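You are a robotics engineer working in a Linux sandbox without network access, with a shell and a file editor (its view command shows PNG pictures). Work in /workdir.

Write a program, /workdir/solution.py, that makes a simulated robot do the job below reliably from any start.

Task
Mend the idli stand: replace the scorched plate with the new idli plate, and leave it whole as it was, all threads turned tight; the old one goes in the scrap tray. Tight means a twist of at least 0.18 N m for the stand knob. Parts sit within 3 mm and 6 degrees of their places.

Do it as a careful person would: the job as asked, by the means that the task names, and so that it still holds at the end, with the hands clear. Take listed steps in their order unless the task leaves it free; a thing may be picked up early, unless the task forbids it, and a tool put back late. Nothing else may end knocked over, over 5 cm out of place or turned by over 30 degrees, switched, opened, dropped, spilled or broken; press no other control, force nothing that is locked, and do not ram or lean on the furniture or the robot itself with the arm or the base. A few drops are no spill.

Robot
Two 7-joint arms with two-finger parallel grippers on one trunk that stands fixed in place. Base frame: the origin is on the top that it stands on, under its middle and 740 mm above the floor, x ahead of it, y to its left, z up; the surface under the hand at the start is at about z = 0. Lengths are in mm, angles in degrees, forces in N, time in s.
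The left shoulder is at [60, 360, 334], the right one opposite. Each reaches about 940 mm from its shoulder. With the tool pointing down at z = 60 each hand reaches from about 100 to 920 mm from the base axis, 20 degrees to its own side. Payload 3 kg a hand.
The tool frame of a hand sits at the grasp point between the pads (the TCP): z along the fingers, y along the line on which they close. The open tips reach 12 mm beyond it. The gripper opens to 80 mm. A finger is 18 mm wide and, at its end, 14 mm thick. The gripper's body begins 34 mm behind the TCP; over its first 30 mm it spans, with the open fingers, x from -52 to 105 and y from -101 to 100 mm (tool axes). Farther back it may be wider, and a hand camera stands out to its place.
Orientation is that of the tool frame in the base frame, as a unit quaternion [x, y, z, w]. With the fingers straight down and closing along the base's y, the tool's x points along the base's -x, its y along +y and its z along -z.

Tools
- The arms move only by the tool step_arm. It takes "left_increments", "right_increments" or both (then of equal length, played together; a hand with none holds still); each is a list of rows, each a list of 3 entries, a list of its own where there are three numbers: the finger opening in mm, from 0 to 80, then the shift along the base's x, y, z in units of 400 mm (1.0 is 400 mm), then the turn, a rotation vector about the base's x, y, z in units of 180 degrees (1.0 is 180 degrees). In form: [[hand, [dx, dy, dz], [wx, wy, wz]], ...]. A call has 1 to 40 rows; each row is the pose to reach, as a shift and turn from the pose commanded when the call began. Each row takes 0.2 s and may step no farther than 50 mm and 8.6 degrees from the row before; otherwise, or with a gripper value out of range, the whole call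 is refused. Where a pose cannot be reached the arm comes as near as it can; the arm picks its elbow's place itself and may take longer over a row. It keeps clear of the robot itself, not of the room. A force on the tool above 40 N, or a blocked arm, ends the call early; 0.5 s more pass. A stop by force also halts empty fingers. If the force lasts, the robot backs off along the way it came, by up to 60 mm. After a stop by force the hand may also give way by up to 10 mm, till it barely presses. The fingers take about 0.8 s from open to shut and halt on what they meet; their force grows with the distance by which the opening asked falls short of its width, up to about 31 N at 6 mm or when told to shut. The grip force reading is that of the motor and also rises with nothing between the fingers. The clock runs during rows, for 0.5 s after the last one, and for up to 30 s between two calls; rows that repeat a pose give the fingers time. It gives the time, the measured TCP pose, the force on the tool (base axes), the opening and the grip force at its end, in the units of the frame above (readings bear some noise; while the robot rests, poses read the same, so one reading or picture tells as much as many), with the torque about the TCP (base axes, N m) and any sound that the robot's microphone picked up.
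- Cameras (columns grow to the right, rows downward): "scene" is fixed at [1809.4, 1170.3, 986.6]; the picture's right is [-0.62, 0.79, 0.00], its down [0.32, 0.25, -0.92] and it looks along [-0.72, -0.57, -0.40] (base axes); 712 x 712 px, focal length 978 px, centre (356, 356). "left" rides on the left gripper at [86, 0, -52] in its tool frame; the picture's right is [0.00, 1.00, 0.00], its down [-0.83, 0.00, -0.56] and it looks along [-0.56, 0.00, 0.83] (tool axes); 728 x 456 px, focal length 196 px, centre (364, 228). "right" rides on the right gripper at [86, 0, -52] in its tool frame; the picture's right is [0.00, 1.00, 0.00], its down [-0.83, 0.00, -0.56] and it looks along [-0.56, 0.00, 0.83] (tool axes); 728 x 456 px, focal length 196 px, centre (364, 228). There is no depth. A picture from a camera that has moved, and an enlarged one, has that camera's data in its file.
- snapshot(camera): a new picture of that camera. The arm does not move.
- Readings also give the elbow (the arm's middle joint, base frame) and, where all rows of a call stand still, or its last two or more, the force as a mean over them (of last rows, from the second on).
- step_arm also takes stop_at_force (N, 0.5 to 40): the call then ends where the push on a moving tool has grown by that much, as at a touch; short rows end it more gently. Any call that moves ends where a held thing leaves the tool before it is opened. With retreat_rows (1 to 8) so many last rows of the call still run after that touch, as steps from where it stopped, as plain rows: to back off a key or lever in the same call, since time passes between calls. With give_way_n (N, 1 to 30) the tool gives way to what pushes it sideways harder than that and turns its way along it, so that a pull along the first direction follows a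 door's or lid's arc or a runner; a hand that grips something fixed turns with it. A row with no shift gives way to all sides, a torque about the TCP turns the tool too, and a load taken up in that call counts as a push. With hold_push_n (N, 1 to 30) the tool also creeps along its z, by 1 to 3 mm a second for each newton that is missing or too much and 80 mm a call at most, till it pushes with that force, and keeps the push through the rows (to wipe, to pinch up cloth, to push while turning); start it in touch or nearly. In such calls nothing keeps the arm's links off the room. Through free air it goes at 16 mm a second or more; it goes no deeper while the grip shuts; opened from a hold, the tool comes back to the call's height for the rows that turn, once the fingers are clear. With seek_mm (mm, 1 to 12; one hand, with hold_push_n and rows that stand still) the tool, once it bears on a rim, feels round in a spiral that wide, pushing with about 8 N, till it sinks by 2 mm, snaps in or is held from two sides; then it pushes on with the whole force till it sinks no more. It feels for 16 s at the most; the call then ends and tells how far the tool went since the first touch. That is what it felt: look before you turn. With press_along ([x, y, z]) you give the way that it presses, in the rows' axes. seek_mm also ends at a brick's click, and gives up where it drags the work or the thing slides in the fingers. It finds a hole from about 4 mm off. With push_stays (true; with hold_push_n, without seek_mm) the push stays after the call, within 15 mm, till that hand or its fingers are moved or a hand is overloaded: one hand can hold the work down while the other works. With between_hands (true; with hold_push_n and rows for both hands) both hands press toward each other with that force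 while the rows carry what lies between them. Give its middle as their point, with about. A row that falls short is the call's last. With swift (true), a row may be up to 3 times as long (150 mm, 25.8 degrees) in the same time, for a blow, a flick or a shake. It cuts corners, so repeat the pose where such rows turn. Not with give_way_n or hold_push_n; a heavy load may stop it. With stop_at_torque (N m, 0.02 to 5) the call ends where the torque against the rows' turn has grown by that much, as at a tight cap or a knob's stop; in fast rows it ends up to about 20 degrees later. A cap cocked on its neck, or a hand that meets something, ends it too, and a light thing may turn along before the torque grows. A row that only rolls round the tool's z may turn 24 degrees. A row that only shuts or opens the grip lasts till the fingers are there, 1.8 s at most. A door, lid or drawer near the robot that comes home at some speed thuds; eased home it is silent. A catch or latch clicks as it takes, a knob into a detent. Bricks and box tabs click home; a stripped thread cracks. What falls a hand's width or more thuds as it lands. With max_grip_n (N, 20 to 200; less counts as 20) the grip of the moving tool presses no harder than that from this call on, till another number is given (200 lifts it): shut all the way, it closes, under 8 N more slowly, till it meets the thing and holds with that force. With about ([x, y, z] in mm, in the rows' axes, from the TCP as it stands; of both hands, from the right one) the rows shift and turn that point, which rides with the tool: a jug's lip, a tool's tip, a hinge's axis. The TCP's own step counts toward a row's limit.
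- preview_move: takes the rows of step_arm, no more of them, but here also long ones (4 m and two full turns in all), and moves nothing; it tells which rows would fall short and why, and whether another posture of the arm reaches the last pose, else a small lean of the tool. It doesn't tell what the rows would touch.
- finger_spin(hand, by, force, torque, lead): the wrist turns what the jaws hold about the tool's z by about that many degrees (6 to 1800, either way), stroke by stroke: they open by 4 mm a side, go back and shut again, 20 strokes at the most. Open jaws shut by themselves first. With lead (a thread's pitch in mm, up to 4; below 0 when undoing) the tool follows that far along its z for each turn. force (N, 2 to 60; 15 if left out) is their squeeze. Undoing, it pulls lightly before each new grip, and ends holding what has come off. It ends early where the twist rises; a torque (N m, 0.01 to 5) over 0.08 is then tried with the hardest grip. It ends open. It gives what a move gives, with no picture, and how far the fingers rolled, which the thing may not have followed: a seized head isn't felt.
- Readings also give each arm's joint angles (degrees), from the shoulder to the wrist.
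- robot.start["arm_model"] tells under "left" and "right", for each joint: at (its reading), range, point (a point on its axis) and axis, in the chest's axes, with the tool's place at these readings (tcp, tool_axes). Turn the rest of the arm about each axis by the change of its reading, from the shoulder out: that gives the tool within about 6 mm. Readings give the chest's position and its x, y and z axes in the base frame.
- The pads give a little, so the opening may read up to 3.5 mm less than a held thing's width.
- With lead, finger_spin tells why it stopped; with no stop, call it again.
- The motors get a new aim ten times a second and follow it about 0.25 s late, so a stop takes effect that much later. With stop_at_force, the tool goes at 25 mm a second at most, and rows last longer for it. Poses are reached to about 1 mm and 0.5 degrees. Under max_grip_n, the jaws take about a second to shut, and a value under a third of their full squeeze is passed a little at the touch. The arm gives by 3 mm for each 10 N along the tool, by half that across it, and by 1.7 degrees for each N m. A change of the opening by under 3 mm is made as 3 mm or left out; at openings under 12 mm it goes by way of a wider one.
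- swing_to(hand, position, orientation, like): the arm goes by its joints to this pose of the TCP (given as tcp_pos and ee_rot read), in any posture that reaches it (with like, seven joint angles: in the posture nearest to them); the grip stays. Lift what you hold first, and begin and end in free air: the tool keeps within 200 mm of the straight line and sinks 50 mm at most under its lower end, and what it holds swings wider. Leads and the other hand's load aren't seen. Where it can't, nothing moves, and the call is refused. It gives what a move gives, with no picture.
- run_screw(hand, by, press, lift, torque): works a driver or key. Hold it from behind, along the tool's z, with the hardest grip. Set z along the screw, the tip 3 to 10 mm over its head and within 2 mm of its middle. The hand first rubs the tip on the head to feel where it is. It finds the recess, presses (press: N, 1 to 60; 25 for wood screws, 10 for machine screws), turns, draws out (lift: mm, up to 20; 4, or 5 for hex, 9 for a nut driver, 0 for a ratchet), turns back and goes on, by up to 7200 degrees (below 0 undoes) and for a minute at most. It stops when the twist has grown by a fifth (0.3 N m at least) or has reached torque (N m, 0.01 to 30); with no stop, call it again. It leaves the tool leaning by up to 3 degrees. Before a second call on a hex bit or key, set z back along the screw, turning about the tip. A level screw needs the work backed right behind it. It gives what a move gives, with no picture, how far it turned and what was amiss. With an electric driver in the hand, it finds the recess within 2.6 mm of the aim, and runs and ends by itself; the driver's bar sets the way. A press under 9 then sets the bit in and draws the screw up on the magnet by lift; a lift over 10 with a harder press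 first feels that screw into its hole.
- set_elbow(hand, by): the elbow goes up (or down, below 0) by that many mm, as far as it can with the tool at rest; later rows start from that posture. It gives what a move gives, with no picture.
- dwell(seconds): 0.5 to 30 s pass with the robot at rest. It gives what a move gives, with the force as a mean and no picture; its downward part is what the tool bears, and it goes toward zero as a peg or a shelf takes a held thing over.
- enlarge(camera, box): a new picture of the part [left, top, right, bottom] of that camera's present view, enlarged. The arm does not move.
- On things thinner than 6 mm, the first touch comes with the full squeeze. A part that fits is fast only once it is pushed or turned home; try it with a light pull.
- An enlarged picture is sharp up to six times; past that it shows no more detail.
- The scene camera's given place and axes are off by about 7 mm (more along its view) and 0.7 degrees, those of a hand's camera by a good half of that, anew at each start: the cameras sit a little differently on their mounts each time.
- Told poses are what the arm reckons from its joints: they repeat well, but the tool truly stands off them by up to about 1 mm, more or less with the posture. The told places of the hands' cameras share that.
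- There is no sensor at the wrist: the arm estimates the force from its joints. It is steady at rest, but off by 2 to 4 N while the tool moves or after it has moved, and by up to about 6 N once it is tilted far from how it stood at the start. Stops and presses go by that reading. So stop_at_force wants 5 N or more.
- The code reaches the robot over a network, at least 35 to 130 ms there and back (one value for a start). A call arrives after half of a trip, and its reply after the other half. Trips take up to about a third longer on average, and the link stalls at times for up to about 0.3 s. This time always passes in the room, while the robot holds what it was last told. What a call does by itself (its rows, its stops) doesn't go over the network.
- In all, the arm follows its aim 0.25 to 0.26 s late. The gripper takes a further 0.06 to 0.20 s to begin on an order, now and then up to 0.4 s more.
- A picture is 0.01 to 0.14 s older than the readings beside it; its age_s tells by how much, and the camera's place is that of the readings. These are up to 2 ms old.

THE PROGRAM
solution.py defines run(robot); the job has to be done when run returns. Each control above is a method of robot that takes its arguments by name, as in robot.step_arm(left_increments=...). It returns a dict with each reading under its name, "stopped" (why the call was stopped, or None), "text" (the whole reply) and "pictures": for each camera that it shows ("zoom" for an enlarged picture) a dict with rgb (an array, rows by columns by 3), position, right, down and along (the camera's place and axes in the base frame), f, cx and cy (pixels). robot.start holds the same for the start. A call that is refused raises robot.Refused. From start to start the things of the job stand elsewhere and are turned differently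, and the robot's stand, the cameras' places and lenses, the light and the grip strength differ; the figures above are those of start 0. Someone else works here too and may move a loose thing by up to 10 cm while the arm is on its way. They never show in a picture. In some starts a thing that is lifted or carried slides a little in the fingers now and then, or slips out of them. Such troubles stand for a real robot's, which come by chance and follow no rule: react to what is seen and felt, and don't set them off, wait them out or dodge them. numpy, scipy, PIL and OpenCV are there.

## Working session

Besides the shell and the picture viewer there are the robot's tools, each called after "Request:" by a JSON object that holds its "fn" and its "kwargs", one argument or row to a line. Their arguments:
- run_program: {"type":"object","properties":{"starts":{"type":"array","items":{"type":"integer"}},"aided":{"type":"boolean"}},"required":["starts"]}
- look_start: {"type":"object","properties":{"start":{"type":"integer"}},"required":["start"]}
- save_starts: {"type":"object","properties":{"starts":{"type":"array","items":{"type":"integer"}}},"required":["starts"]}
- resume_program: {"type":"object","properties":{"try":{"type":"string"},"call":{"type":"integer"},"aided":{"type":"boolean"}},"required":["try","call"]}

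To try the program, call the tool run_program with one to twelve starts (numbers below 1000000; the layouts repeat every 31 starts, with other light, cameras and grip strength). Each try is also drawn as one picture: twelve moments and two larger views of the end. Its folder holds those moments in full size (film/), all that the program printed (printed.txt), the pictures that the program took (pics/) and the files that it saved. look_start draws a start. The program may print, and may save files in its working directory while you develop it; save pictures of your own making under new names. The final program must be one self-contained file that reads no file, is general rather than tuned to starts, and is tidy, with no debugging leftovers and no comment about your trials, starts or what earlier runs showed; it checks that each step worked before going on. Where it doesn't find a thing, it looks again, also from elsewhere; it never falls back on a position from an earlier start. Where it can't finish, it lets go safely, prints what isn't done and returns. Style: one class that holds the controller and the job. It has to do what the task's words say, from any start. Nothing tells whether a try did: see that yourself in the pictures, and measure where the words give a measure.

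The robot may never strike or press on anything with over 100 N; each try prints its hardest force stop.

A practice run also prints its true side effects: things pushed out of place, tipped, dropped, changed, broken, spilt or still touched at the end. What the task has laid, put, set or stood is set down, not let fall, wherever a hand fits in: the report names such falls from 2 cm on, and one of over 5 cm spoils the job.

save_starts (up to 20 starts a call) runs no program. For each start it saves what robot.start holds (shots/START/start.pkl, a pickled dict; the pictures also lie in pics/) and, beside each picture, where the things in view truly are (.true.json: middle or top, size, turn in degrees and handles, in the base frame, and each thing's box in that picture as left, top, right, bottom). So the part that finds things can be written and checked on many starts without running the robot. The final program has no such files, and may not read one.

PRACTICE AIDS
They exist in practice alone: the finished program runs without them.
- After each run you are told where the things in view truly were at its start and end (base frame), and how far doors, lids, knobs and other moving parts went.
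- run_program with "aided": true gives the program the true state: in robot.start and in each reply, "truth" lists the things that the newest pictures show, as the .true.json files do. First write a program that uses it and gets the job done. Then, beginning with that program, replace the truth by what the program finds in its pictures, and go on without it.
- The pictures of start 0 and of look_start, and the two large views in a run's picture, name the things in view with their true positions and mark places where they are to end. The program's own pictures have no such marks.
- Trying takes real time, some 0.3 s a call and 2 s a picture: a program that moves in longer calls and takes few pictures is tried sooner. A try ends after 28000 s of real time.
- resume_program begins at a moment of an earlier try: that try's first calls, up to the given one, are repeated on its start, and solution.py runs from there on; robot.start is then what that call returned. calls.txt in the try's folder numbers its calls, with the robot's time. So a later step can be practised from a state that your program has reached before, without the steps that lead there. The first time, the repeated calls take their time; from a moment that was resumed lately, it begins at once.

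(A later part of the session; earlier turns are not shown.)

Request:
{"fn": "run_program", "kwargs": {
  "starts": [108,110,139,152,126,131,141,125,137,154,124,144],
  "aided": true
}}

```text
start 108: the program ran to its end; ended at 1120 s after 743 calls; force stops 0; side effects: none; picture: runs/046_start108/film.png
truly, at the start (base frame, mm): idli stand foot middle [333.0, 160.0, 82.0], turned -129.0 degrees; idli plate middle [412.0, 223.0, 27.0], turned -88.0 degrees; idli plate middle [333.0, 159.0, 69.0], turned -69.0 degrees; idli plate middle [333.0, 159.0, 99.0], turned -129.0 degrees; idli plate middle [333.0, 160.0, 129.0], turned -69.0 degrees; stand knob middle [333.0, 160.0, 163.0], turned -129.0 degrees; scorched plate middle [333.0, 161.0, 39.0], turned -133.0 degrees; scrap top [186.0, -125.0, 4.0], turned 85.0 degrees; idli stand leaflet middle [628.0, -108.0, 133.0], turned -106.0 degrees
truly, at the end (base frame, mm): idli stand foot middle [335.0, 162.0, 82.0], turned -128.0 degrees; idli plate middle [335.0, 163.0, 39.0], turned -127.0 degrees; idli plate middle [336.0, 163.0, 69.0], turned -67.0 degrees; idli plate middle [336.0, 162.0, 99.0], turned -128.0 degrees; idli plate middle [335.0, 162.0, 129.0], turned -68.0 degrees; stand knob middle [335.0, 162.0, 163.0], turned -91.0 degrees; scorched plate middle [187.0, -125.0, 25.0], turned -125.0 degrees; scrap top [186.0, -125.0, 4.0], turned 85.0 degrees
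Done: the stand is mended, its knob tightened with about 0.44 N m.

start 110: the program ran to its end; ended at 1130 s after 790 calls; force stops 0; side effects: none; picture: runs/046_start110/film.png
truly, at the start (base frame, mm): idli stand foot middle [387.0, 274.0, 84.0], turned -87.0 degrees; idli plate middle [382.0, 403.0, 24.0], turned -110.0 degrees; idli plate middle [387.0, 275.0, 70.0], turned -48.0 degrees; idli plate middle [386.0, 274.0, 100.0], turned -93.0 degrees; idli plate middle [386.0, 273.0, 130.0], turned -32.0 degrees; stand knob middle [386.0, 272.0, 164.0], turned -84.0 degrees; scorched plate middle [387.0, 275.0, 40.0], turned -87.0 degrees; scrap top [319.0, -102.0, 4.0], turned -67.0 degrees; idli stand leaflet middle [641.0, 250.0, 133.0], turned -91.0 degrees; scrap tray middle [319.0, -102.0, 14.0], turned -67.0 degrees
truly, at the end (base frame, mm): idli stand foot middle [388.0, 272.0, 82.0], turned -117.0 degrees; idli plate middle [388.0, 272.0, 39.0], turned -124.0 degrees; idli plate middle [387.0, 272.0, 69.0], turned 174.0 degrees; idli plate middle [387.0, 272.0, 99.0], turned -125.0 degrees; idli plate middle [387.0, 272.0, 129.0], turned -66.0 degrees; stand knob middle [388.0, 272.0, 163.0], turned -80.0 degrees; scorched plate middle [319.0, -101.0, 25.0], turned -80.0 degrees; scrap top [319.0, -102.0, 4.0], turned -67.0 degrees
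restack: the left hand stopped in row 5 (left hand): the held thing left the tool; the commanded pose is now the measured one
Done: the stand is mended, its knob tightened with about 0.38 N m.

start 139: the program ran to its end; ended at 1129 s after 778 calls; force stops 0; side effects: none; picture: runs/046_start139/film.png
truly, at the start (base frame, mm): idli stand foot middle [333.0, 160.0, 82.0], turned -129.0 degrees; idli plate middle [412.0, 223.0, 27.0], turned -88.0 degrees; idli plate middle [333.0, 159.0, 69.0], turned -69.0 degrees; idli plate middle [333.0, 159.0, 99.0], turned -129.0 degrees; idli plate middle [333.0, 160.0, 129.0], turned -69.0 degrees; stand knob middle [333.0, 160.0, 163.0], turned -129.0 degrees; scorched plate middle [333.0, 161.0, 39.0], turned -133.0 degrees; scrap top [186.0, -125.0, 4.0], turned 85.0 degrees; idli stand leaflet middle [628.0, -108.0, 133.0], turned -106.0 degrees
truly, at the end (base frame, mm): idli stand foot middle [331.0, 165.0, 82.0], turned -111.0 degrees; idli plate middle [331.0, 165.0, 39.0], turned -110.0 degrees; idli plate middle [331.0, 165.0, 69.0], turned -50.0 degrees; idli plate middle [331.0, 165.0, 99.0], turned -111.0 degrees; idli plate middle [331.0, 165.0, 129.0], turned -51.0 degrees; stand knob middle [331.0, 165.0, 163.0], turned -79.0 degrees; scorched plate middle [187.0, -125.0, 25.0], turned -123.0 degrees; scrap top [186.0, -125.0, 4.0], turned 85.0 degrees
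restack: the stand is not as it was left
Done: the stand is mended, its knob tightened with about 0.42 N m.

start 152: the program ran to its end; ended at 1109 s after 741 calls; force stops 0; side effects: none; picture: runs/046_start152/film.png
truly, at the start (base frame, mm): idli stand foot middle [311.0, 192.0, 82.0], turned -65.0 degrees; idli plate middle [268.0, 308.0, 28.0], turned -106.0 degrees; idli plate middle [311.0, 193.0, 69.0], turned -5.0 degrees; idli plate middle [311.0, 193.0, 99.0], turned -65.0 degrees; idli plate middle [311.0, 193.0, 129.0], turned -5.0 degrees; stand knob middle [311.0, 192.0, 163.0], turned -65.0 degrees; scorched plate middle [311.0, 192.0, 39.0], turned -65.0 degrees; scrap top [312.0, -195.0, 4.0], turned -79.0 degrees; idli stand leaflet middle [540.0, 167.0, 133.0], turned -94.0 degrees; scrap tray middle [312.0, -195.0, 14.0], turned -79.0 degrees
truly, at the end (base frame, mm): idli stand foot middle [315.0, 199.0, 82.0], turned -69.0 degrees; idli plate middle [315.0, 199.0, 39.0], turned -73.0 degrees; idli plate middle [314.0, 199.0, 69.0], turned -13.0 degrees; idli plate middle [315.0, 199.0, 99.0], turned -74.0 degrees; idli plate middle [314.0, 199.0, 129.0], turned -14.0 degrees; stand knob middle [315.0, 199.0, 163.0], turned -1.0 degrees; scorched plate middle [311.0, -194.0, 25.0], turned -135.0 degrees; scrap top [312.0, -195.0, 4.0], turned -79.0 degrees
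Done: the stand is mended, its knob tightened with about 0.40 N m.

start 126: the program ran to its end; ended at 1375 s after 901 calls; force stops 0; side effects: none; picture: runs/046_start126/film.png
truly, at the start (base frame, mm): idli stand foot middle [322.0, -223.0, 82.0], turned 70.0 degrees; idli plate middle [260.0, -318.0, 24.0], turned 115.0 degrees; idli plate middle [321.0, -223.0, 69.0], turned 130.0 degrees; idli plate middle [322.0, -223.0, 99.0], turned 70.0 degrees; idli plate middle [322.0, -222.0, 129.0], turned 130.0 degrees; stand knob middle [322.0, -223.0, 163.0], turned 70.0 degrees; scorched plate middle [321.0, -223.0, 39.0], turned 69.0 degrees; scrap top [188.0, 70.0, 4.0], turned 88.0 degrees
truly, at the end (base frame, mm): idli stand foot middle [324.0, -223.0, 82.0], turned 42.0 degrees; idli plate middle [324.0, -224.0, 39.0], turned 37.0 degrees; idli plate middle [325.0, -223.0, 69.0], turned 97.0 degrees; idli plate middle [325.0, -223.0, 99.0], turned 37.0 degrees; idli plate middle [325.0, -224.0, 129.0], turned 97.0 degrees; stand knob middle [324.0, -223.0, 163.0], turned 85.0 degrees; scorched plate middle [188.0, 71.0, 25.0], turned 38.0 degrees; scrap top [188.0, 70.0, 4.0], turned 88.0 degrees
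unstack: something lies where it meant to set down
unstack: something lies where it meant to set down
unstack: something lies where it meant to set down
Done: the stand is mended, its knob tightened with about 0.36 N m.

start 131: the program ran to its end; ended at 1114 s after 728 calls; force stops 0; side effects: none; picture: runs/046_start131/film.png
truly, at the start (base frame, mm): idli stand foot middle [214.0, 120.0, 82.0], turned -112.0 degrees; idli plate middle [257.0, 241.0, 23.0], turned -68.0 degrees; idli plate middle [215.0, 120.0, 69.0], turned -52.0 degrees; idli plate middle [215.0, 120.0, 99.0], turned -112.0 degrees; idli plate middle [215.0, 120.0, 129.0], turned -52.0 degrees; stand knob middle [214.0, 120.0, 163.0], turned -112.0 degrees; scorched plate middle [215.0, 120.0, 39.0], turned -113.0 degrees; scrap top [242.0, -149.0, 4.0], turned -100.0 degrees; idli stand leaflet middle [619.0, -65.0, 133.0], turned -85.0 degrees; scrap tray middle [242.0, -149.0, 14.0], turned -100.0 degrees
truly, at the end (base frame, mm): idli stand foot middle [218.0, 123.0, 82.0], turned -90.0 degrees; idli plate middle [218.0, 123.0, 39.0], turned -97.0 degrees; idli plate middle [218.0, 122.0, 69.0], turned -37.0 degrees; idli plate middle [219.0, 122.0, 99.0], turned -98.0 degrees; idli plate middle [218.0, 122.0, 129.0], turned -37.0 degrees; stand knob middle [218.0, 123.0, 163.0], turned -47.0 degrees; scorched plate middle [242.0, -150.0, 25.0], turned -116.0 degrees; scrap top [241.0, -149.0, 4.0], turned -100.0 degrees
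Done: the stand is mended, its knob tightened with about 0.34 N m.

start 141: the program ran to its end; ended at 1177 s after 789 calls; force stops 0; side effects: none; picture: runs/046_start141/film.png
truly, at the start (base frame, mm): idli stand foot middle [387.0, 274.0, 84.0], turned -87.0 degrees; idli plate middle [382.0, 403.0, 24.0], turned -110.0 degrees; idli plate middle [387.0, 275.0, 70.0], turned -48.0 degrees; idli plate middle [387.0, 274.0, 100.0], turned -93.0 degrees; idli plate middle [387.0, 273.0, 130.0], turned -33.0 degrees; stand knob middle [386.0, 272.0, 164.0], turned -84.0 degrees; scorched plate middle [387.0, 275.0, 40.0], turned -87.0 degrees; scrap top [319.0, -102.0, 4.0], turned -67.0 degrees; idli stand leaflet middle [641.0, 249.0, 133.0], turned -91.0 degrees
truly, at the end (base frame, mm): idli stand foot middle [397.0, 277.0, 82.0], turned -100.0 degrees; idli plate middle [396.0, 277.0, 39.0], turned -108.0 degrees; idli plate middle [397.0, 277.0, 69.0], turned -48.0 degrees; idli plate middle [396.0, 278.0, 99.0], turned -109.0 degrees; idli plate middle [396.0, 278.0, 129.0], turned -49.0 degrees; stand knob middle [397.0, 277.0, 163.0], turned -44.0 degrees; scorched plate middle [322.0, -102.0, 25.0], turned -76.0 degrees; scrap top [319.0, -102.0, 4.0], turned -67.0 degrees
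unstack: something lies where it meant to set down
Done: the stand is mended, its knob tightened with about 0.47 N m.

start 125: the program ran to its end; ended at 1117 s after 735 calls; force stops 0; side effects: none; picture: runs/046_start125/film.png
truly, at the start (base frame, mm): idli stand foot middle [258.0, 187.0, 82.0], turned -145.0 degrees; idli plate middle [358.0, 203.0, 21.0], turned -153.0 degrees; idli plate middle [259.0, 187.0, 69.0], turned -75.0 degrees; idli plate middle [259.0, 187.0, 99.0], turned -134.0 degrees; idli plate middle [259.0, 187.0, 129.0], turned -73.0 degrees; stand knob middle [258.0, 187.0, 163.0], turned -125.0 degrees; scorched plate middle [258.0, 187.0, 39.0], turned -127.0 degrees; scrap top [237.0, -123.0, 4.0], turned -54.0 degrees; idli stand leaflet middle [651.0, 0.0, 133.0], turned -99.0 degrees
truly, at the end (base frame, mm): idli stand foot middle [263.0, 185.0, 82.0], turned -150.0 degrees; idli plate middle [262.0, 185.0, 39.0], turned -144.0 degrees; idli plate middle [262.0, 185.0, 69.0], turned -84.0 degrees; idli plate middle [262.0, 185.0, 99.0], turned -145.0 degrees; idli plate middle [262.0, 185.0, 129.0], turned -84.0 degrees; stand knob middle [263.0, 185.0, 163.0], turned -92.0 degrees; scorched plate middle [238.0, -123.0, 25.0], turned -123.0 degrees; scrap top [237.0, -123.0, 4.0], turned -54.0 degrees
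Done: the stand is mended, its knob tightened with about 0.42 N m.

start 137: the program ran to its end; ended at 1274 s after 819 calls; force stops 0; side effects: none; picture: runs/046_start137/film.png
truly, at the start (base frame, mm): idli stand foot middle [321.0, 104.0, 82.0], turned -65.0 degrees; idli plate middle [345.0, 268.0, 21.0], turned 29.0 degrees; idli plate middle [321.0, 104.0, 69.0], turned 18.0 degrees; idli plate middle [322.0, 104.0, 99.0], turned -31.0 degrees; idli plate middle [321.0, 104.0, 129.0], turned 29.0 degrees; stand knob middle [321.0, 104.0, 163.0], turned -64.0 degrees; scorched plate middle [322.0, 104.0, 39.0], turned -32.0 degrees; scrap top [301.0, -154.0, 4.0], turned -102.0 degrees; idli stand leaflet middle [659.0, 3.0, 133.0], turned -98.0 degrees; scrap tray middle [301.0, -154.0, 14.0], turned -102.0 degrees
truly, at the end (base frame, mm): idli stand foot middle [321.0, 103.0, 82.0], turned -80.0 degrees; idli plate middle [320.0, 103.0, 39.0], turned 73.0 degrees; idli plate middle [321.0, 103.0, 69.0], turned 13.0 degrees; idli plate middle [322.0, 103.0, 99.0], turned -47.0 degrees; idli plate middle [321.0, 103.0, 129.0], turned 133.0 degrees; stand knob middle [321.0, 103.0, 163.0], turned -36.0 degrees; scorched plate middle [302.0, -155.0, 25.0], turned -30.0 degrees; scrap top [301.0, -154.0, 4.0], turned -102.0 degrees
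shift: the new plate is not where it was
restack: the plate 3 is not where it was
Done: the stand is mended, its knob tightened with about 0.44 N m.

start 154: the program ran to its end; ended at 1142 s after 741 calls; force stops 0; side effects: none; picture: runs/046_start154/film.png
truly, at the start (base frame, mm): idli stand foot middle [64.0, 171.0, 82.0], turned -139.0 degrees; idli plate middle [220.0, 276.0, 21.0], turned -87.0 degrees; idli plate middle [64.0, 170.0, 69.0], turned -79.0 degrees; idli plate middle [64.0, 170.0, 99.0], turned -139.0 degrees; idli plate middle [64.0, 170.0, 129.0], turned -79.0 degrees; stand knob middle [64.0, 171.0, 163.0], turned -139.0 degrees; scorched plate middle [64.0, 171.0, 39.0], turned -139.0 degrees; scrap top [259.0, -240.0, 4.0], turned -80.0 degrees; idli stand leaflet middle [599.0, 10.0, 133.0], turned -96.0 degrees
truly, at the end (base frame, mm): idli stand foot middle [68.0, 171.0, 82.0], turned -133.0 degrees; idli plate middle [68.0, 170.0, 39.0], turned -133.0 degrees; idli plate middle [68.0, 170.0, 69.0], turned -73.0 degrees; idli plate middle [67.0, 170.0, 99.0], turned -134.0 degrees; idli plate middle [67.0, 170.0, 129.0], turned -73.0 degrees; stand knob middle [68.0, 171.0, 163.0], turned -97.0 degrees; scorched plate middle [261.0, -241.0, 25.0], turned -68.0 degrees; scrap top [259.0, -240.0, 4.0], turned -80.0 degrees
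Done: the stand is mended, its knob tightened with about 0.37 N m.

start 124: the program ran to its end; ended at 1090 s after 736 calls; force stops 0; side effects: none; picture: runs/046_start124/film.png
truly, at the start (base frame, mm): idli stand foot middle [372.0, -166.0, 82.0], turned 34.0 degrees; idli plate middle [221.0, -155.0, 21.0], turned 91.0 degrees; idli plate middle [372.0, -165.0, 69.0], turned 94.0 degrees; idli plate middle [371.0, -165.0, 99.0], turned 34.0 degrees; idli plate middle [371.0, -165.0, 129.0], turned 94.0 degrees; stand knob middle [372.0, -166.0, 163.0], turned 34.0 degrees; scorched plate middle [372.0, -166.0, 39.0], turned 34.0 degrees
truly, at the end (base frame, mm): idli stand foot middle [370.0, -169.0, 82.0], turned 18.0 degrees; idli plate middle [370.0, -170.0, 39.0], turned 137.0 degrees; idli plate middle [370.0, -170.0, 69.0], turned 77.0 degrees; idli plate middle [370.0, -169.0, 99.0], turned 17.0 degrees; idli plate middle [370.0, -169.0, 129.0], turned 77.0 degrees; stand knob middle [370.0, -169.0, 163.0], turned 61.0 degrees; scorched plate middle [196.0, 122.0, 25.0], turned 37.0 degrees; scrap top [196.0, 125.0, 4.0], turned 11.0 degrees
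Done: the stand is mended, its knob tightened with about 0.36 N m.

start 144: the program ran to its end; ended at 1067 s after 741 calls; force stops 0; side effects: none; picture: runs/046_start144/film.png
truly, at the start (base frame, mm): idli stand foot middle [320.0, 144.0, 82.0], turned -52.0 degrees; idli plate middle [226.0, 248.0, 21.0], turned -75.0 degrees; idli plate middle [321.0, 144.0, 69.0], turned 8.0 degrees; idli plate middle [320.0, 145.0, 99.0], turned -52.0 degrees; idli plate middle [321.0, 145.0, 129.0], turned 8.0 degrees; stand knob middle [320.0, 144.0, 163.0], turned -52.0 degrees; scorched plate middle [320.0, 144.0, 39.0], turned -52.0 degrees; scrap top [299.0, -125.0, 4.0], turned -81.0 degrees; idli stand leaflet middle [629.0, 197.0, 133.0], turned -86.0 degrees; scrap tray middle [299.0, -125.0, 14.0], turned -81.0 degrees
truly, at the end (base frame, mm): idli stand foot middle [325.0, 147.0, 82.0], turned -49.0 degrees; idli plate middle [325.0, 147.0, 39.0], turned -49.0 degrees; idli plate middle [325.0, 147.0, 69.0], turned 11.0 degrees; idli plate middle [325.0, 147.0, 99.0], turned -49.0 degrees; idli plate middle [325.0, 147.0, 129.0], turned 10.0 degrees; stand knob middle [325.0, 147.0, 163.0], turned -49.0 degrees; scorched plate middle [300.0, -125.0, 25.0], turned -41.0 degrees; scrap top [299.0, -125.0, 4.0], turned -81.0 degrees
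Done: the stand is mended, its knob tightened with about 0.49 N m.
```

```bash
cd /workdir; ls; wc -l src.py solution.py; ls runs | tail -5; cat dev/mk.sh
```

```text
dev
pics
runs
shots
solution.py
src.py
start0
tab.py
tab.txt
tab2.py
  1536 src.py
  1621 solution.py
  3157 total
046_start139
046_start141
046_start144
046_start152
046_start154
#!/bin/bash
# usage: mk.sh [extra python text]
cd /workdir; (cat src.py dev/tail.py; echo "$1") > solution.py; python -c "import ast;ast.parse(open('solution.py').read())" && date
```

```bash
cd /workdir; sed -n 1,420p src.py
```

```text
"""Mend the idli stand: swap its scorched plate for the new one and screw the knob tight again.

Lengths are in mm and angles in degrees; poses are 4 x 4 matrices in the base frame.
A step that goes wrong raises RuntimeError, upon which the robot looks round and tries it again.
"""
import itertools

import cv2
import numpy as np
from scipy.optimize import least_squares
from scipy.spatial.transform import Rotation

SIDE = {'left': 1, 'right': -1}
DOWN = np.diag([-1.0, 1.0, -1.0])

# The parts; heights count from the underside of each.
PLATE_RADIUS, FACE_TOP, RIM_TOP, HUB_BOTTOM, HUB_TOP = 80, 13.8, 22, 12, 42
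LEVELS, FIRST_SEAT, SPACING, STAGGER, ROD_TOP = 4, 18, 30, 60, 164
KNOB_RADIUS, NECK_RADIUS, KNOB_HEIGHT, KNOB_SEAT = 14.4, 9.7, 26, 150
THREAD_LENGTH, THREAD_ANGLE = 6, 6 * 360
TRAY_SIZE, TRAY_FLOOR, TRAY_TOP = 210, 4, 28
HUB_WIDTH, KNOB_WIDTH, EDGE_WIDTH = (19, 24), (23, 36), (0.7, 14)  # the least and most that the shut fingers read on each

# The way of working.
LEAN = 42           # a hand on a hub leans so far that the rod passes in front of it
LOWEST_ON_ROD = 66.7  # any lower, and the rod's tip meets the camera's bracket
UPRIGHT_CAMERA = 34  # at this lean the hand's camera looks straight down
PAD_MIDDLE, GRIP_DEPTH, KNOB_GRIP = 3, 6, 17
ROLLS = 75, 45, 22.5  # how far the wrist rolls either way on the knob: the most that it has room for
TIPPING = 50, -30   # from one lean to the other the hand turns a knob on the table by nearly a quarter
SCOOP = 44          # banked so far, the open hand gets one fingertip down to the table
WIGGLE = 25         # turning the knob so far on the rod's tip lets it slip on
HOVER, HIGH = 220, 380
KNOB_ROOM = 45      # bare table round a place for the knob
TALLEST = 280       # height granted to whatever else stands on the table
PUSH = 15           # N on the knob, so that the table holds the stand against the twist
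TIGHT = 0.32        # N m, with a margin over the 0.18 asked for
NIP = 7.5           # the last of the thread is taken in turns of this size
MOST_STEPS, MOST_TROUBLES = 60, 10
CELL, MAP_HALF, SURVEYED = 5, 900, 650  # the map's grid and half width; how far from the middle things are looked for
KNOB, NEW, SCORCHED = 'knob', 'new plate', 'scorched plate'

# Balls (x, y, z, radius) that fill the hand and wrist, in the tool frame.
HAND_BALLS = np.array([(0, y, -62, 32) for y in (-72, -36, 0, 36, 72)]
                      + [(93, 0, -69, 22), (55, 0, -84, 12), (-40, 0, -66, 22),
                         (0, 0, -115, 46), (0, 0, -160, 48), (0, 0, -215, 50)], float)


def turn(axis, degrees):
    return Rotation.from_rotvec(np.multiply.outer(degrees, np.eye(3)['xyz'.index(axis)]), degrees=True).as_matrix()


def rotvec(rotation):
    return Rotation.from_matrix(rotation).as_rotvec(degrees=True)


def pose(position=(0, 0, 0), rotation=np.eye(3)):
    """A pose, or a stack of them."""
    T = np.zeros(np.broadcast_shapes(np.shape(position)[:-1], np.shape(rotation)[:-2]) + (4, 4))
    T[..., :3, :3], T[..., :3, 3], T[..., 3, 3] = rotation, position, 1
    return T


def tool_pose(position, yaw, lean, bank=0):
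    """The fingers point down; the hand then leans toward `yaw` from them, or banks to the right of that."""
    return pose(position, turn('z', yaw) @ turn('y', lean) @ turn('x', bank) @ DOWN)


def scoop_pose(side, out=71, z=48, bank=SCOOP):
    """The hand banked toward +x, with the finger of one side below the other."""
    return tool_pose((out, 0, z), 90 * side, 0, bank * side)


def transfers(source, goals, turns, leans, yaws=np.arange(-180, 180, 15)):
    """All pairs of a grip at the source and a drop at a goal, with the first and the last lean."""
    yaw, goal, twist = (a.ravel() for a in np.meshgrid(yaws, np.arange(len(goals)), turns))
    return np.stack([tool_pose(source, yaw, leans[0]), tool_pose(np.array(goals)[goal], yaw + twist, leans[-1])], 1)


def nudge(v):
    return pose(v[:3], Rotation.from_rotvec(v[3:], degrees=True).as_matrix())


def at_height(T, z):
    T = T.copy()
    T[..., 2, 3] = z
    return T


def apply(T, points):
    """Points given in a frame, or in each of a stack of frames, as points of the base frame."""
    shift = T[:3, 3] if T.ndim == 2 else T[..., None, :3, 3]
    return np.asarray(points, float) @ np.swapaxes(T[..., :3, :3], -1, -2) + shift


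def apart(A, B):
    return np.linalg.norm(A[..., :2, 3] - B[..., :2, 3], axis=-1)


def alike(A, B):
    return apart(A, B) < 50 and abs(A - B)[:3, :3].max() < 0.3


def yaw_of(T):
    return np.degrees(np.arctan2(-T[..., 0, 1], T[..., 1, 1]))


def heading_of(vector):
    return np.degrees(np.arctan2(vector[..., 1], vector[..., 0]))


def tilt_of(T):
    return np.degrees(np.arccos(np.clip(T[2, 2], -1, 1)))


def wrap(angle, period=360):
    return (angle + period / 2) % period - period / 2


def polar(radius, angle):
    return np.stack([radius * np.cos(np.radians(angle)), radius * np.sin(np.radians(angle))], -1)


def spread(points, gap):
    """Those of the points, taken in their order, that keep a gap from each other."""
    kept = []
    while len(points):
        kept.append(points[0])
        points = points[np.linalg.norm(points - points[0], axis=1) > gap]
    return kept


def outline(circles):
    """Points and outward normals on level circles given as (x, y, z, radius, count)."""
    points, normals = [], []
    for x, y, z, radius, count in circles:
        normals.append(np.c_[polar(1, (np.arange(count) + 0.5) * 360 / count), np.zeros(count)])
        points.append([x, y, z] + radius * normals[-1])
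    return np.vstack(points), np.vstack(normals)


CUPS = [(*polar(46, a), FACE_TOP, 28.5, 30) for a in (0, 120, 240)]
HOLES = [(*polar(r, a + b), FACE_TOP, 3.28, 10)
         for a in (60, 180, 300) for r, b in ((45, 0), (62, -9.75), (62, 9.75))]
RIM = [(0, 0, RIM_TOP, PLATE_RADIUS, 48), (0, 0, RIM_TOP, PLATE_RADIUS - 1.5, 24)]
HUB = [(0, 0, HUB_TOP, 11, 16), (0, 0, HUB_TOP, 4.65, 8)]
FACE, FLAT, PLATE = outline(CUPS + HOLES), outline(CUPS + HOLES + RIM), outline(CUPS + HOLES + RIM + HUB)
UNDERSIDE = outline(CUPS + HOLES + [(0, 0, FACE_TOP, 78.3, 48), (0, 0, FACE_TOP, 79.7, 24), (0, 0, FACE_TOP, 5.5, 24)])
RIM_UNDERSIDE = outline([(0, 0, HUB_BOTTOM, PLATE_RADIUS, 24)])[0]
OVERTURN = pose((0, 0, FACE_TOP + HUB_BOTTOM), turn('x', 180))  # puts a plate's underside where its face was
KNOB_PARTS = (outline([(0, 0, -7.5, KNOB_RADIUS, 24), (0, 0, 7, KNOB_RADIUS, 24), (0, 0, 9, 1, 4)])[0],
              outline([(0, 0, -17, NECK_RADIUS, 24), (0, 0, -7.5, NECK_RADIUS, 24)])[0])
KNOB_RESTS = ([pose((0, 0, 17)), pose((0, 0, 9), turn('x', 180))]  # upright, upside down, and on its side
              + [pose((0, 0, KNOB_RADIUS), turn('z', a) @ turn('y', 90)) for a in range(0, 360, 10)])
FOOT = outline([(0, 0, 2, 61.2, 90), (0, 0, 30, 11, 16)])
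MIDDLE = pose((300, 0, 0))
SIDESTEPS = pose(np.vstack([(0, 0, 0), outline([(0, 0, 0, 1.4, 6), (0, 0, 0, 2.8, 10)])[0]]))  # to feel for a bore's middle

# The middles of balls of 20 mm radius that fill what is carried, from the TCP.
NO_LOAD, KNOB_LOAD = np.zeros((0, 3)), np.array([(0, 0, -10)])
PLATE_LOAD, HANGING_LOAD = outline([(0, 0, -20, 60, 8)])[0], outline([(0, 0, -180, 100, 8)])[0]

AHEAD = {hand: tool_pose((500, 260 * side, 480), 0, 0) for hand, side in SIDE.items()}
ASIDE = {hand: tool_pose((280, 740 * side, 480), 60 * side, 0) for hand, side in SIDE.items()}
PARKED = {hand: tool_pose((100, 1020 * side, 420), 86 * side, 0) for hand, side in SIDE.items()}


class IdliStandMender:
    def __init__(self, robot):
        self.robot = robot
        self.readings = dict(robot.start)
        self.opening = dict.fromkeys(SIDE, 80)
        self.arms = {hand: {key: np.array(value, float) for key, value in robot.start['arm_model'][hand].items()}
                     for hand in SIDE}
        self.chest = pose(robot.start['chest position'], np.transpose(robot.start['chest axes']))
        self.camera_error = {hand: np.eye(4) for hand in SIDE}
        self.calibrated = set()
        self.blank_view = {}
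        for hand in SIDE:
            view = self.as_view(hand, robot.start['pictures'][hand])
            self.blank_view[hand] = dict(view, camera=np.linalg.inv(self.tcp(hand)) @ view['camera'])
        self.table_colour = {}
        self.free = self.tall_distance = None
        self.stand = self.top = self.tray = None   # the stand's foot, its top plate, the scrap tray
        self.stack = ['plate %d' % (level + 1) for level in range(LEVELS)]
        self.wanted = list(self.stack)
        self.yaws = []                             # the lowest plate's yaw, as each plate of the stack implied it
        self.count = None                          # plates on the stand when it was last seen
        self.top_scorched = False
        self.screwed = THREAD_ANGLE                # how far the knob is turned onto its thread; None while it is off
        self.twist_reached = None
        self.inspected = False
        self.missing = None                        # the thing that is in the hand, or lost
        self.blocked = []
        self.lying = {}                            # name: pose, of the loose things on the table
        self.hand = None                           # the hand at work
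        self.refuge = None                         # tool pose in which what is held can be set down
        self.cruise = HOVER                        # the height at which the present route is travelled

    # ------------------------------------------------------------------ moving

    def call(self, control, **arguments):
        reply = getattr(self.robot, control)(**arguments)
        self.readings.update(reply)
        return reply

    def tcp(self, hand):
        return pose(self.readings[hand + '_tcp_pos'], Rotation.from_quat(self.readings[hand + '_ee_rot']).as_matrix())

    def rows(self, hand, poses):
        here = self.tcp(hand)
        return {hand + '_increments': [[self.opening[hand], ((T[:3, 3] - here[:3, 3]) / 400).tolist(),
                                        (rotvec(T[:3, :3] @ here[:3, :3].T) / 180).tolist()] for T in poses]}

    def between(self, hand, A, B, share, arc=True):
        """The pose part way from A to B, on a line that is straight or that bends round the shoulder."""
        position = A[..., :3, 3] + share * (B[..., :3, 3] - A[..., :3, 3])
        if arc:
            shoulder = self.shoulder(hand)
            a, b, line = ((spot[..., :2] - shoulder) @ [1, 1j] for spot in (A[..., 3], B[..., 3], position))
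            bend = a * (b / a) ** share
            position[..., :2] = shoulder + polar(np.maximum(abs(line), np.minimum(abs(bend), 300)), np.angle(bend, deg=True))
        whole = rotvec(B[..., :3, :3] @ np.swapaxes(A[..., :3, :3], -1, -2))
        return pose(position, Rotation.from_rotvec(share * whole, degrees=True).as_matrix() @ A[..., :3, :3])

    def move(self, goal, step=45, arc=False, touch=None):
        """Ease the working hand to a pose; with `touch` (N), return whether it met something."""
        hand, start = self.hand, self.tcp(self.hand)
        samples = np.array([self.between(hand, start, goal, s, arc)[:3, 3] for s in np.linspace(0, 1, 21)])
        length = 20 * np.linalg.norm(np.diff(samples, axis=0), axis=1).max()
        angle = np.linalg.norm(rotvec(goal[:3, :3] @ start[:3, :3].T))
        count = int(max(length / step, angle / 8.2) * np.pi / 2) + 1
        poses = [self.between(hand, start, goal, np.sin(np.pi / 2 * (i + 1) / count) ** 2, arc) for i in range(count)]
        options = {'stop_at_force': touch} if touch else {}
        for first in range(0, count, 40):
            stopped = self.call('step_arm', **self.rows(hand, poses[first:first + 40]), **options)['stopped']
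            if stopped and touch and 'force on the tool' in stopped:
                return True
            if stopped:
                raise RuntimeError('the %s hand %s' % (hand, stopped))
        if np.linalg.norm(self.tcp(hand)[:3, 3] - goal[:3, 3]) > 15:
            raise RuntimeError('the %s hand fell short of its goal' % hand)
        return False

    def settle(self, goal):
        """Take out what error is left after a move in free air."""
        for _ in range(3):
            self.call('dwell', seconds=0.5)
            miss = np.linalg.inv(goal) @ self.tcp(self.hand)
            if np.linalg.norm(miss[:3, 3]) < 0.4 and np.linalg.norm(rotvec(miss[:3, :3])) < 0.3:
                return
            self.move(goal)

    def lift(self, z, **options):
        return self.move(at_height(self.tcp(self.hand), z), **options)

    def cross(self, goal, step=30):
        """Go over to hover above a pose, at the height that the route calls for."""
        if self.tcp(self.hand)[2, 3] < self.cruise - 10:
            self.lift(self.cruise, step=step)
        self.move(at_height(goal, self.cruise), step, arc=True)
        if self.cruise > HOVER:
            self.lift(HOVER, step=step)
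        self.call('dwell', seconds=0.5)

    def in_reach(self, poses):
        return 'every row is in reach' in self.robot.preview_move(**self.rows(self.hand, poses))['text']

    def ways_up(self, z):
        """Ways from here to a height: straight up, then the roomiest that turn first and veer to the table's middle."""
        here = self.tcp(self.hand)
        yield [at_height(here, z)]
        yaw, share = (a.ravel() for a in np.meshgrid(np.arange(-90, 91, 15), (0, 0.3, 0.6, 1)))
        turned = pose(here[:3, 3], turn('z', yaw) @ here[:3, :3])
        goals = pose(np.outer(share, (MIDDLE - here)[:3, 3] * (1, 1, 0))) @ at_height(turned, z)
        ways = np.stack([turned, at_height(turned, max(here[2, 3], HOVER - 20)), goals], 1)
        joints, merit = np.tile(self.readings[self.hand + '_joint angles'], (len(ways), 1)), -abs(yaw) / 5 - 20 * share
        for T in ways.swapaxes(0, 1):
            joints, margin = self.track(self.hand, joints, T, 8)
            merit += margin
        yield from ways[np.argsort(-merit)[:20]]

    def rise(self, z):
        """Take the empty hand up, keeping clear of the robot."""
        way = next(filter(self.in_reach, self.ways_up(z)), None)
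        if way is not None:
            for T in way:
                self.move(T, 35)
        elif self.tcp(self.hand)[2, 3] < HOVER - 25 or not self.swing_to(AHEAD[self.hand]):
            self.lift(z, step=35)

    def set_fingers(self, opening):
        self.opening[self.hand] = opening
        self.call('step_arm', **self.rows(self.hand, [self.tcp(self.hand)]))

    def roll(self, angle, step, **options):
        """Turn the tool about its own axis, clockwise as seen from behind."""
        start, count = self.tcp(self.hand), int(abs(angle) / step) + 1
        poses = [start @ pose(rotation=turn('z', angle * (i + 1) / count)) for i in range(count)]
        poses = [start] * (3 if 'hold_push_n' in options else 0) + poses
        stopped = self.call('step_arm', **self.rows(self.hand, poses), **options)['stopped']
        if stopped:
            raise RuntimeError('the %s hand %s' % (self.hand, stopped))

    def holds(self, width):
        return width[0] < self.readings[self.hand + '_gripper_width'] < width[1]

    def swing_to(self, goal, joints=None):
        if joints is None:
            options, margin = self.postures(self.hand, goal[None])
            joints = options[0, margin[0].argmax()]
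        try:
            reply = self.call('swing_to', hand=self.hand, position=goal[:3, 3].tolist(), like=joints.tolist(),
                              orientation=Rotation.from_matrix(goal[:3, :3]).as_quat().tolist())
        except self.robot.Refused:
            return False
        return not reply['stopped']

    def swing(self, hand, goal, joints=None):
        """Take an empty hand up and over to a pose high above the table; return whether it got there."""
        self.hand = hand
        if apart(self.tcp(hand), PARKED[hand]) < 50:
            self.move(ASIDE[hand], arc=True)
        if self.tcp(hand)[2, 3] < HIGH - 10:
            self.rise(HIGH)
        return self.swing_to(goal, joints) or self.swing_to(AHEAD[hand]) and self.swing_to(goal, joints)

    def park(self, hand):
        """Stretch an arm out to its side, clear of the table and of the other arm."""
        if apart(self.tcp(hand), PARKED[hand]) > 20:
            if not self.swing(hand, ASIDE[hand]):
                raise RuntimeError('the %s arm cannot get out of the way' % hand)
            self.move(PARKED[hand], arc=True)

    def take_turn(self, hand):
        self.park(next(other for other in SIDE if other != hand))
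        self.hand = hand

    # ------------------------------------------------------------------ planning

    def shoulder(self, hand):
        return apply(self.chest, self.arms[hand]['point'][0])[:2]

    def forward(self, hand, joints):
        """Tool poses, and the joints' points and axes, for rows of joint angles."""
        arm, T = self.arms[hand], np.tile(self.chest, (len(joints), 1, 1))
        points, axes = [], []
        for angle, point, axis in zip((joints - arm['at']).T, arm['point'], arm['axis']):
            points.append(T[:, :3, :3] @ point + T[:, :3, 3])
            axes.append(T[:, :3, :3] @ axis)
            rotation = Rotation.from_rotvec(np.outer(angle, axis), degrees=True).as_matrix()
            T = T @ pose(point - rotation @ point, rotation)
        return T @ pose(arm['tcp'], arm['tool_axes'].T), np.stack(points, 1), np.stack(axes, 1)

    def track(self, hand, joints, goals, rounds=3, load=NO_LOAD):
        """Lead the joints to the goals as the arm would; return them with the margin that is left."""
        low, high = self.arms[hand]['range'].T
        for left in range(rounds, -1, -1):
            T, points, axes = self.forward(hand, joints)
            miss = np.c_[(goals[:, :3, 3] - T[:, :3, 3]) / 300,
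                         np.radians(rotvec(goals[:, :3, :3] @ T[:, :3, :3].transpose(0, 2, 1)))]
            if left:
                J = np.dstack([np.cross(axes, T[:, None, :3, 3] - points) / 300, axes])
                change = np.degrees(J @ np.linalg.solve(J.transpose(0, 2, 1) @ J + 0.003 * np.eye(6), miss[..., None]))
                change = change[..., 0] / np.maximum(1, abs(change).max(1) / 30)
                joints = np.clip(joints + change, low, high)
        margin = np.minimum(self.clearance(hand, T, points, axes, load), 3 * np.minimum(joints - low, high - joints).min(1))
        return joints, np.where(np.linalg.norm(miss, axis=1) < 0.01, np.minimum(margin, 45), -99)

    def clearance(self, hand, T, points, axes, load):
        """Least distance of the arm and its load from the robot and from what stands about."""
        def beside(start, end, radius):
            line = np.subtract(end, start)
            share = np.clip((balls - start) @ line / (line @ line), 0, 1)
            return np.linalg.norm(balls - start - share[..., None] * line, axis=-1) - radius

        def over(distance, top):
            return np.hypot(np.maximum(distance, 0), np.maximum(balls[..., 2] - top, 0))

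        elbow, wrist = points[:, 3], points[:, 4]
        forearm = wrist - axes[:, 4] * np.sum((wrist - elbow) * axes[:, 4], 1, keepdims=True)
        arm = [(points[:, 1] + points[:, 2]) / 2, points[:, 2], elbow + 45 * axes[:, 3], elbow - 45 * axes[:, 3],
               0.7 * forearm + 0.3 * wrist, 0.35 * forearm + 0.65 * wrist, wrist + 55 * axes[:, 5], wrist - 55 * axes[:, 5]]
        balls = np.concatenate([np.stack(arm, 1), apply(T, HAND_BALLS[:, :3]), load + T[:, None, :3, 3]], 1)
        radii = np.r_[np.full(len(arm), 58), HAND_BALLS[:, 3], np.full(len(load), 20)]
        x, y = self.shoulder(hand)
        own_base = np.minimum(beside((x + 24, y, 0), (x + 24, y, 340), 81), beside((x - 56, y, 350), (x + 56, y, 350), 66))
        own_base[:, :5] = np.inf
        trunk = [beside((0, 0, 110), (-190, 0, 1000), 18), beside((-80, 0, 0), (30, 0, 0), 89)]
        other_arm = [beside((x + 24, -y, 0), (x + 24, -y, 340), 81), beside((x - 56, -y, 350), (x + 56, -y, 350), 100),
                     beside((x, -y, 334), (x, -1.5 * y, 620), 80)]
        gaps = np.min([own_base, *trunk, *other_arm], 0)
        guarded = np.arange(len(radii)) < len(arm) + len(HAND_BALLS)  # what the robot keeps clear of itself by itself
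        gaps = [np.maximum(gaps, guarded * (gaps + radii + 25) / 2)]
        if self.tall_distance is not None:
            column, row = np.moveaxis(np.clip((balls[..., :2] + MAP_HALF) // CELL, 0, 2 * MAP_HALF // CELL).astype(int), -1, 0)
            gaps.append(over(self.tall_distance[row, column], TALLEST))
            away = np.linalg.norm(balls[..., :2] - self.stand[:2, 3], axis=-1)
            stand = np.minimum(over(away - PLATE_RADIUS, self.seat(len(self.stack) - 1) + RIM_TOP), over(away - 15, ROD_TOP))
            gaps.append(np.where(((apart(T, self.stand) > 30) & (len(load) == 0))[:, None], stand, np.inf))
        return (np.min(gaps, 0) - radii).min(1)

    def postures(self, hand, goals, swivels=(0, -30, 30, -60, 60)):
        """For each goal, postures with the elbow swung aside by about those angles, and their margins."""
        side, swivel = SIDE[hand], np.tile(swivels, len(goals))
        goals = np.repeat(goals, len(swivels), 0)
        bearing = heading_of(goals[:, :2, 3] - 210 * goals[:, :2, 2] - self.shoulder(hand))
        seeds = np.tile([0.0, 10, 0, 115, 0, 60, 0], (len(goals), 1))
        seeds[:, 0], seeds[:, 2] = -side * (bearing + swivel), 0.8 * side * swivel
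        seeds[:, 6] = wrap(side * (yaw_of(goals) - bearing) + 45) - 45
        joints, margin = self.track(hand, seeds, goals, 25)
        return joints.reshape(-1, len(swivels), 7), (margin - abs(joints[:, 2]) / 10).reshape(-1, len(swivels))

    def legs(self, hand, grip, drop, roll):
        """The way from the grip to the drop and up from there, as (tool pose, whether the load is carried across)."""
        def rolled(T):
            return [T @ pose(rotation=turn('z', a)) for a in (roll / 2, roll, 0, -roll / 2, -roll, 0)]

        over_grip, over_drop = at_height(grip, self.cruise), at_height(drop, self.cruise)
        way = [(T, False) for T in (rolled(grip) if roll and apart(grip, self.stand).max() < 30 else [])]
```

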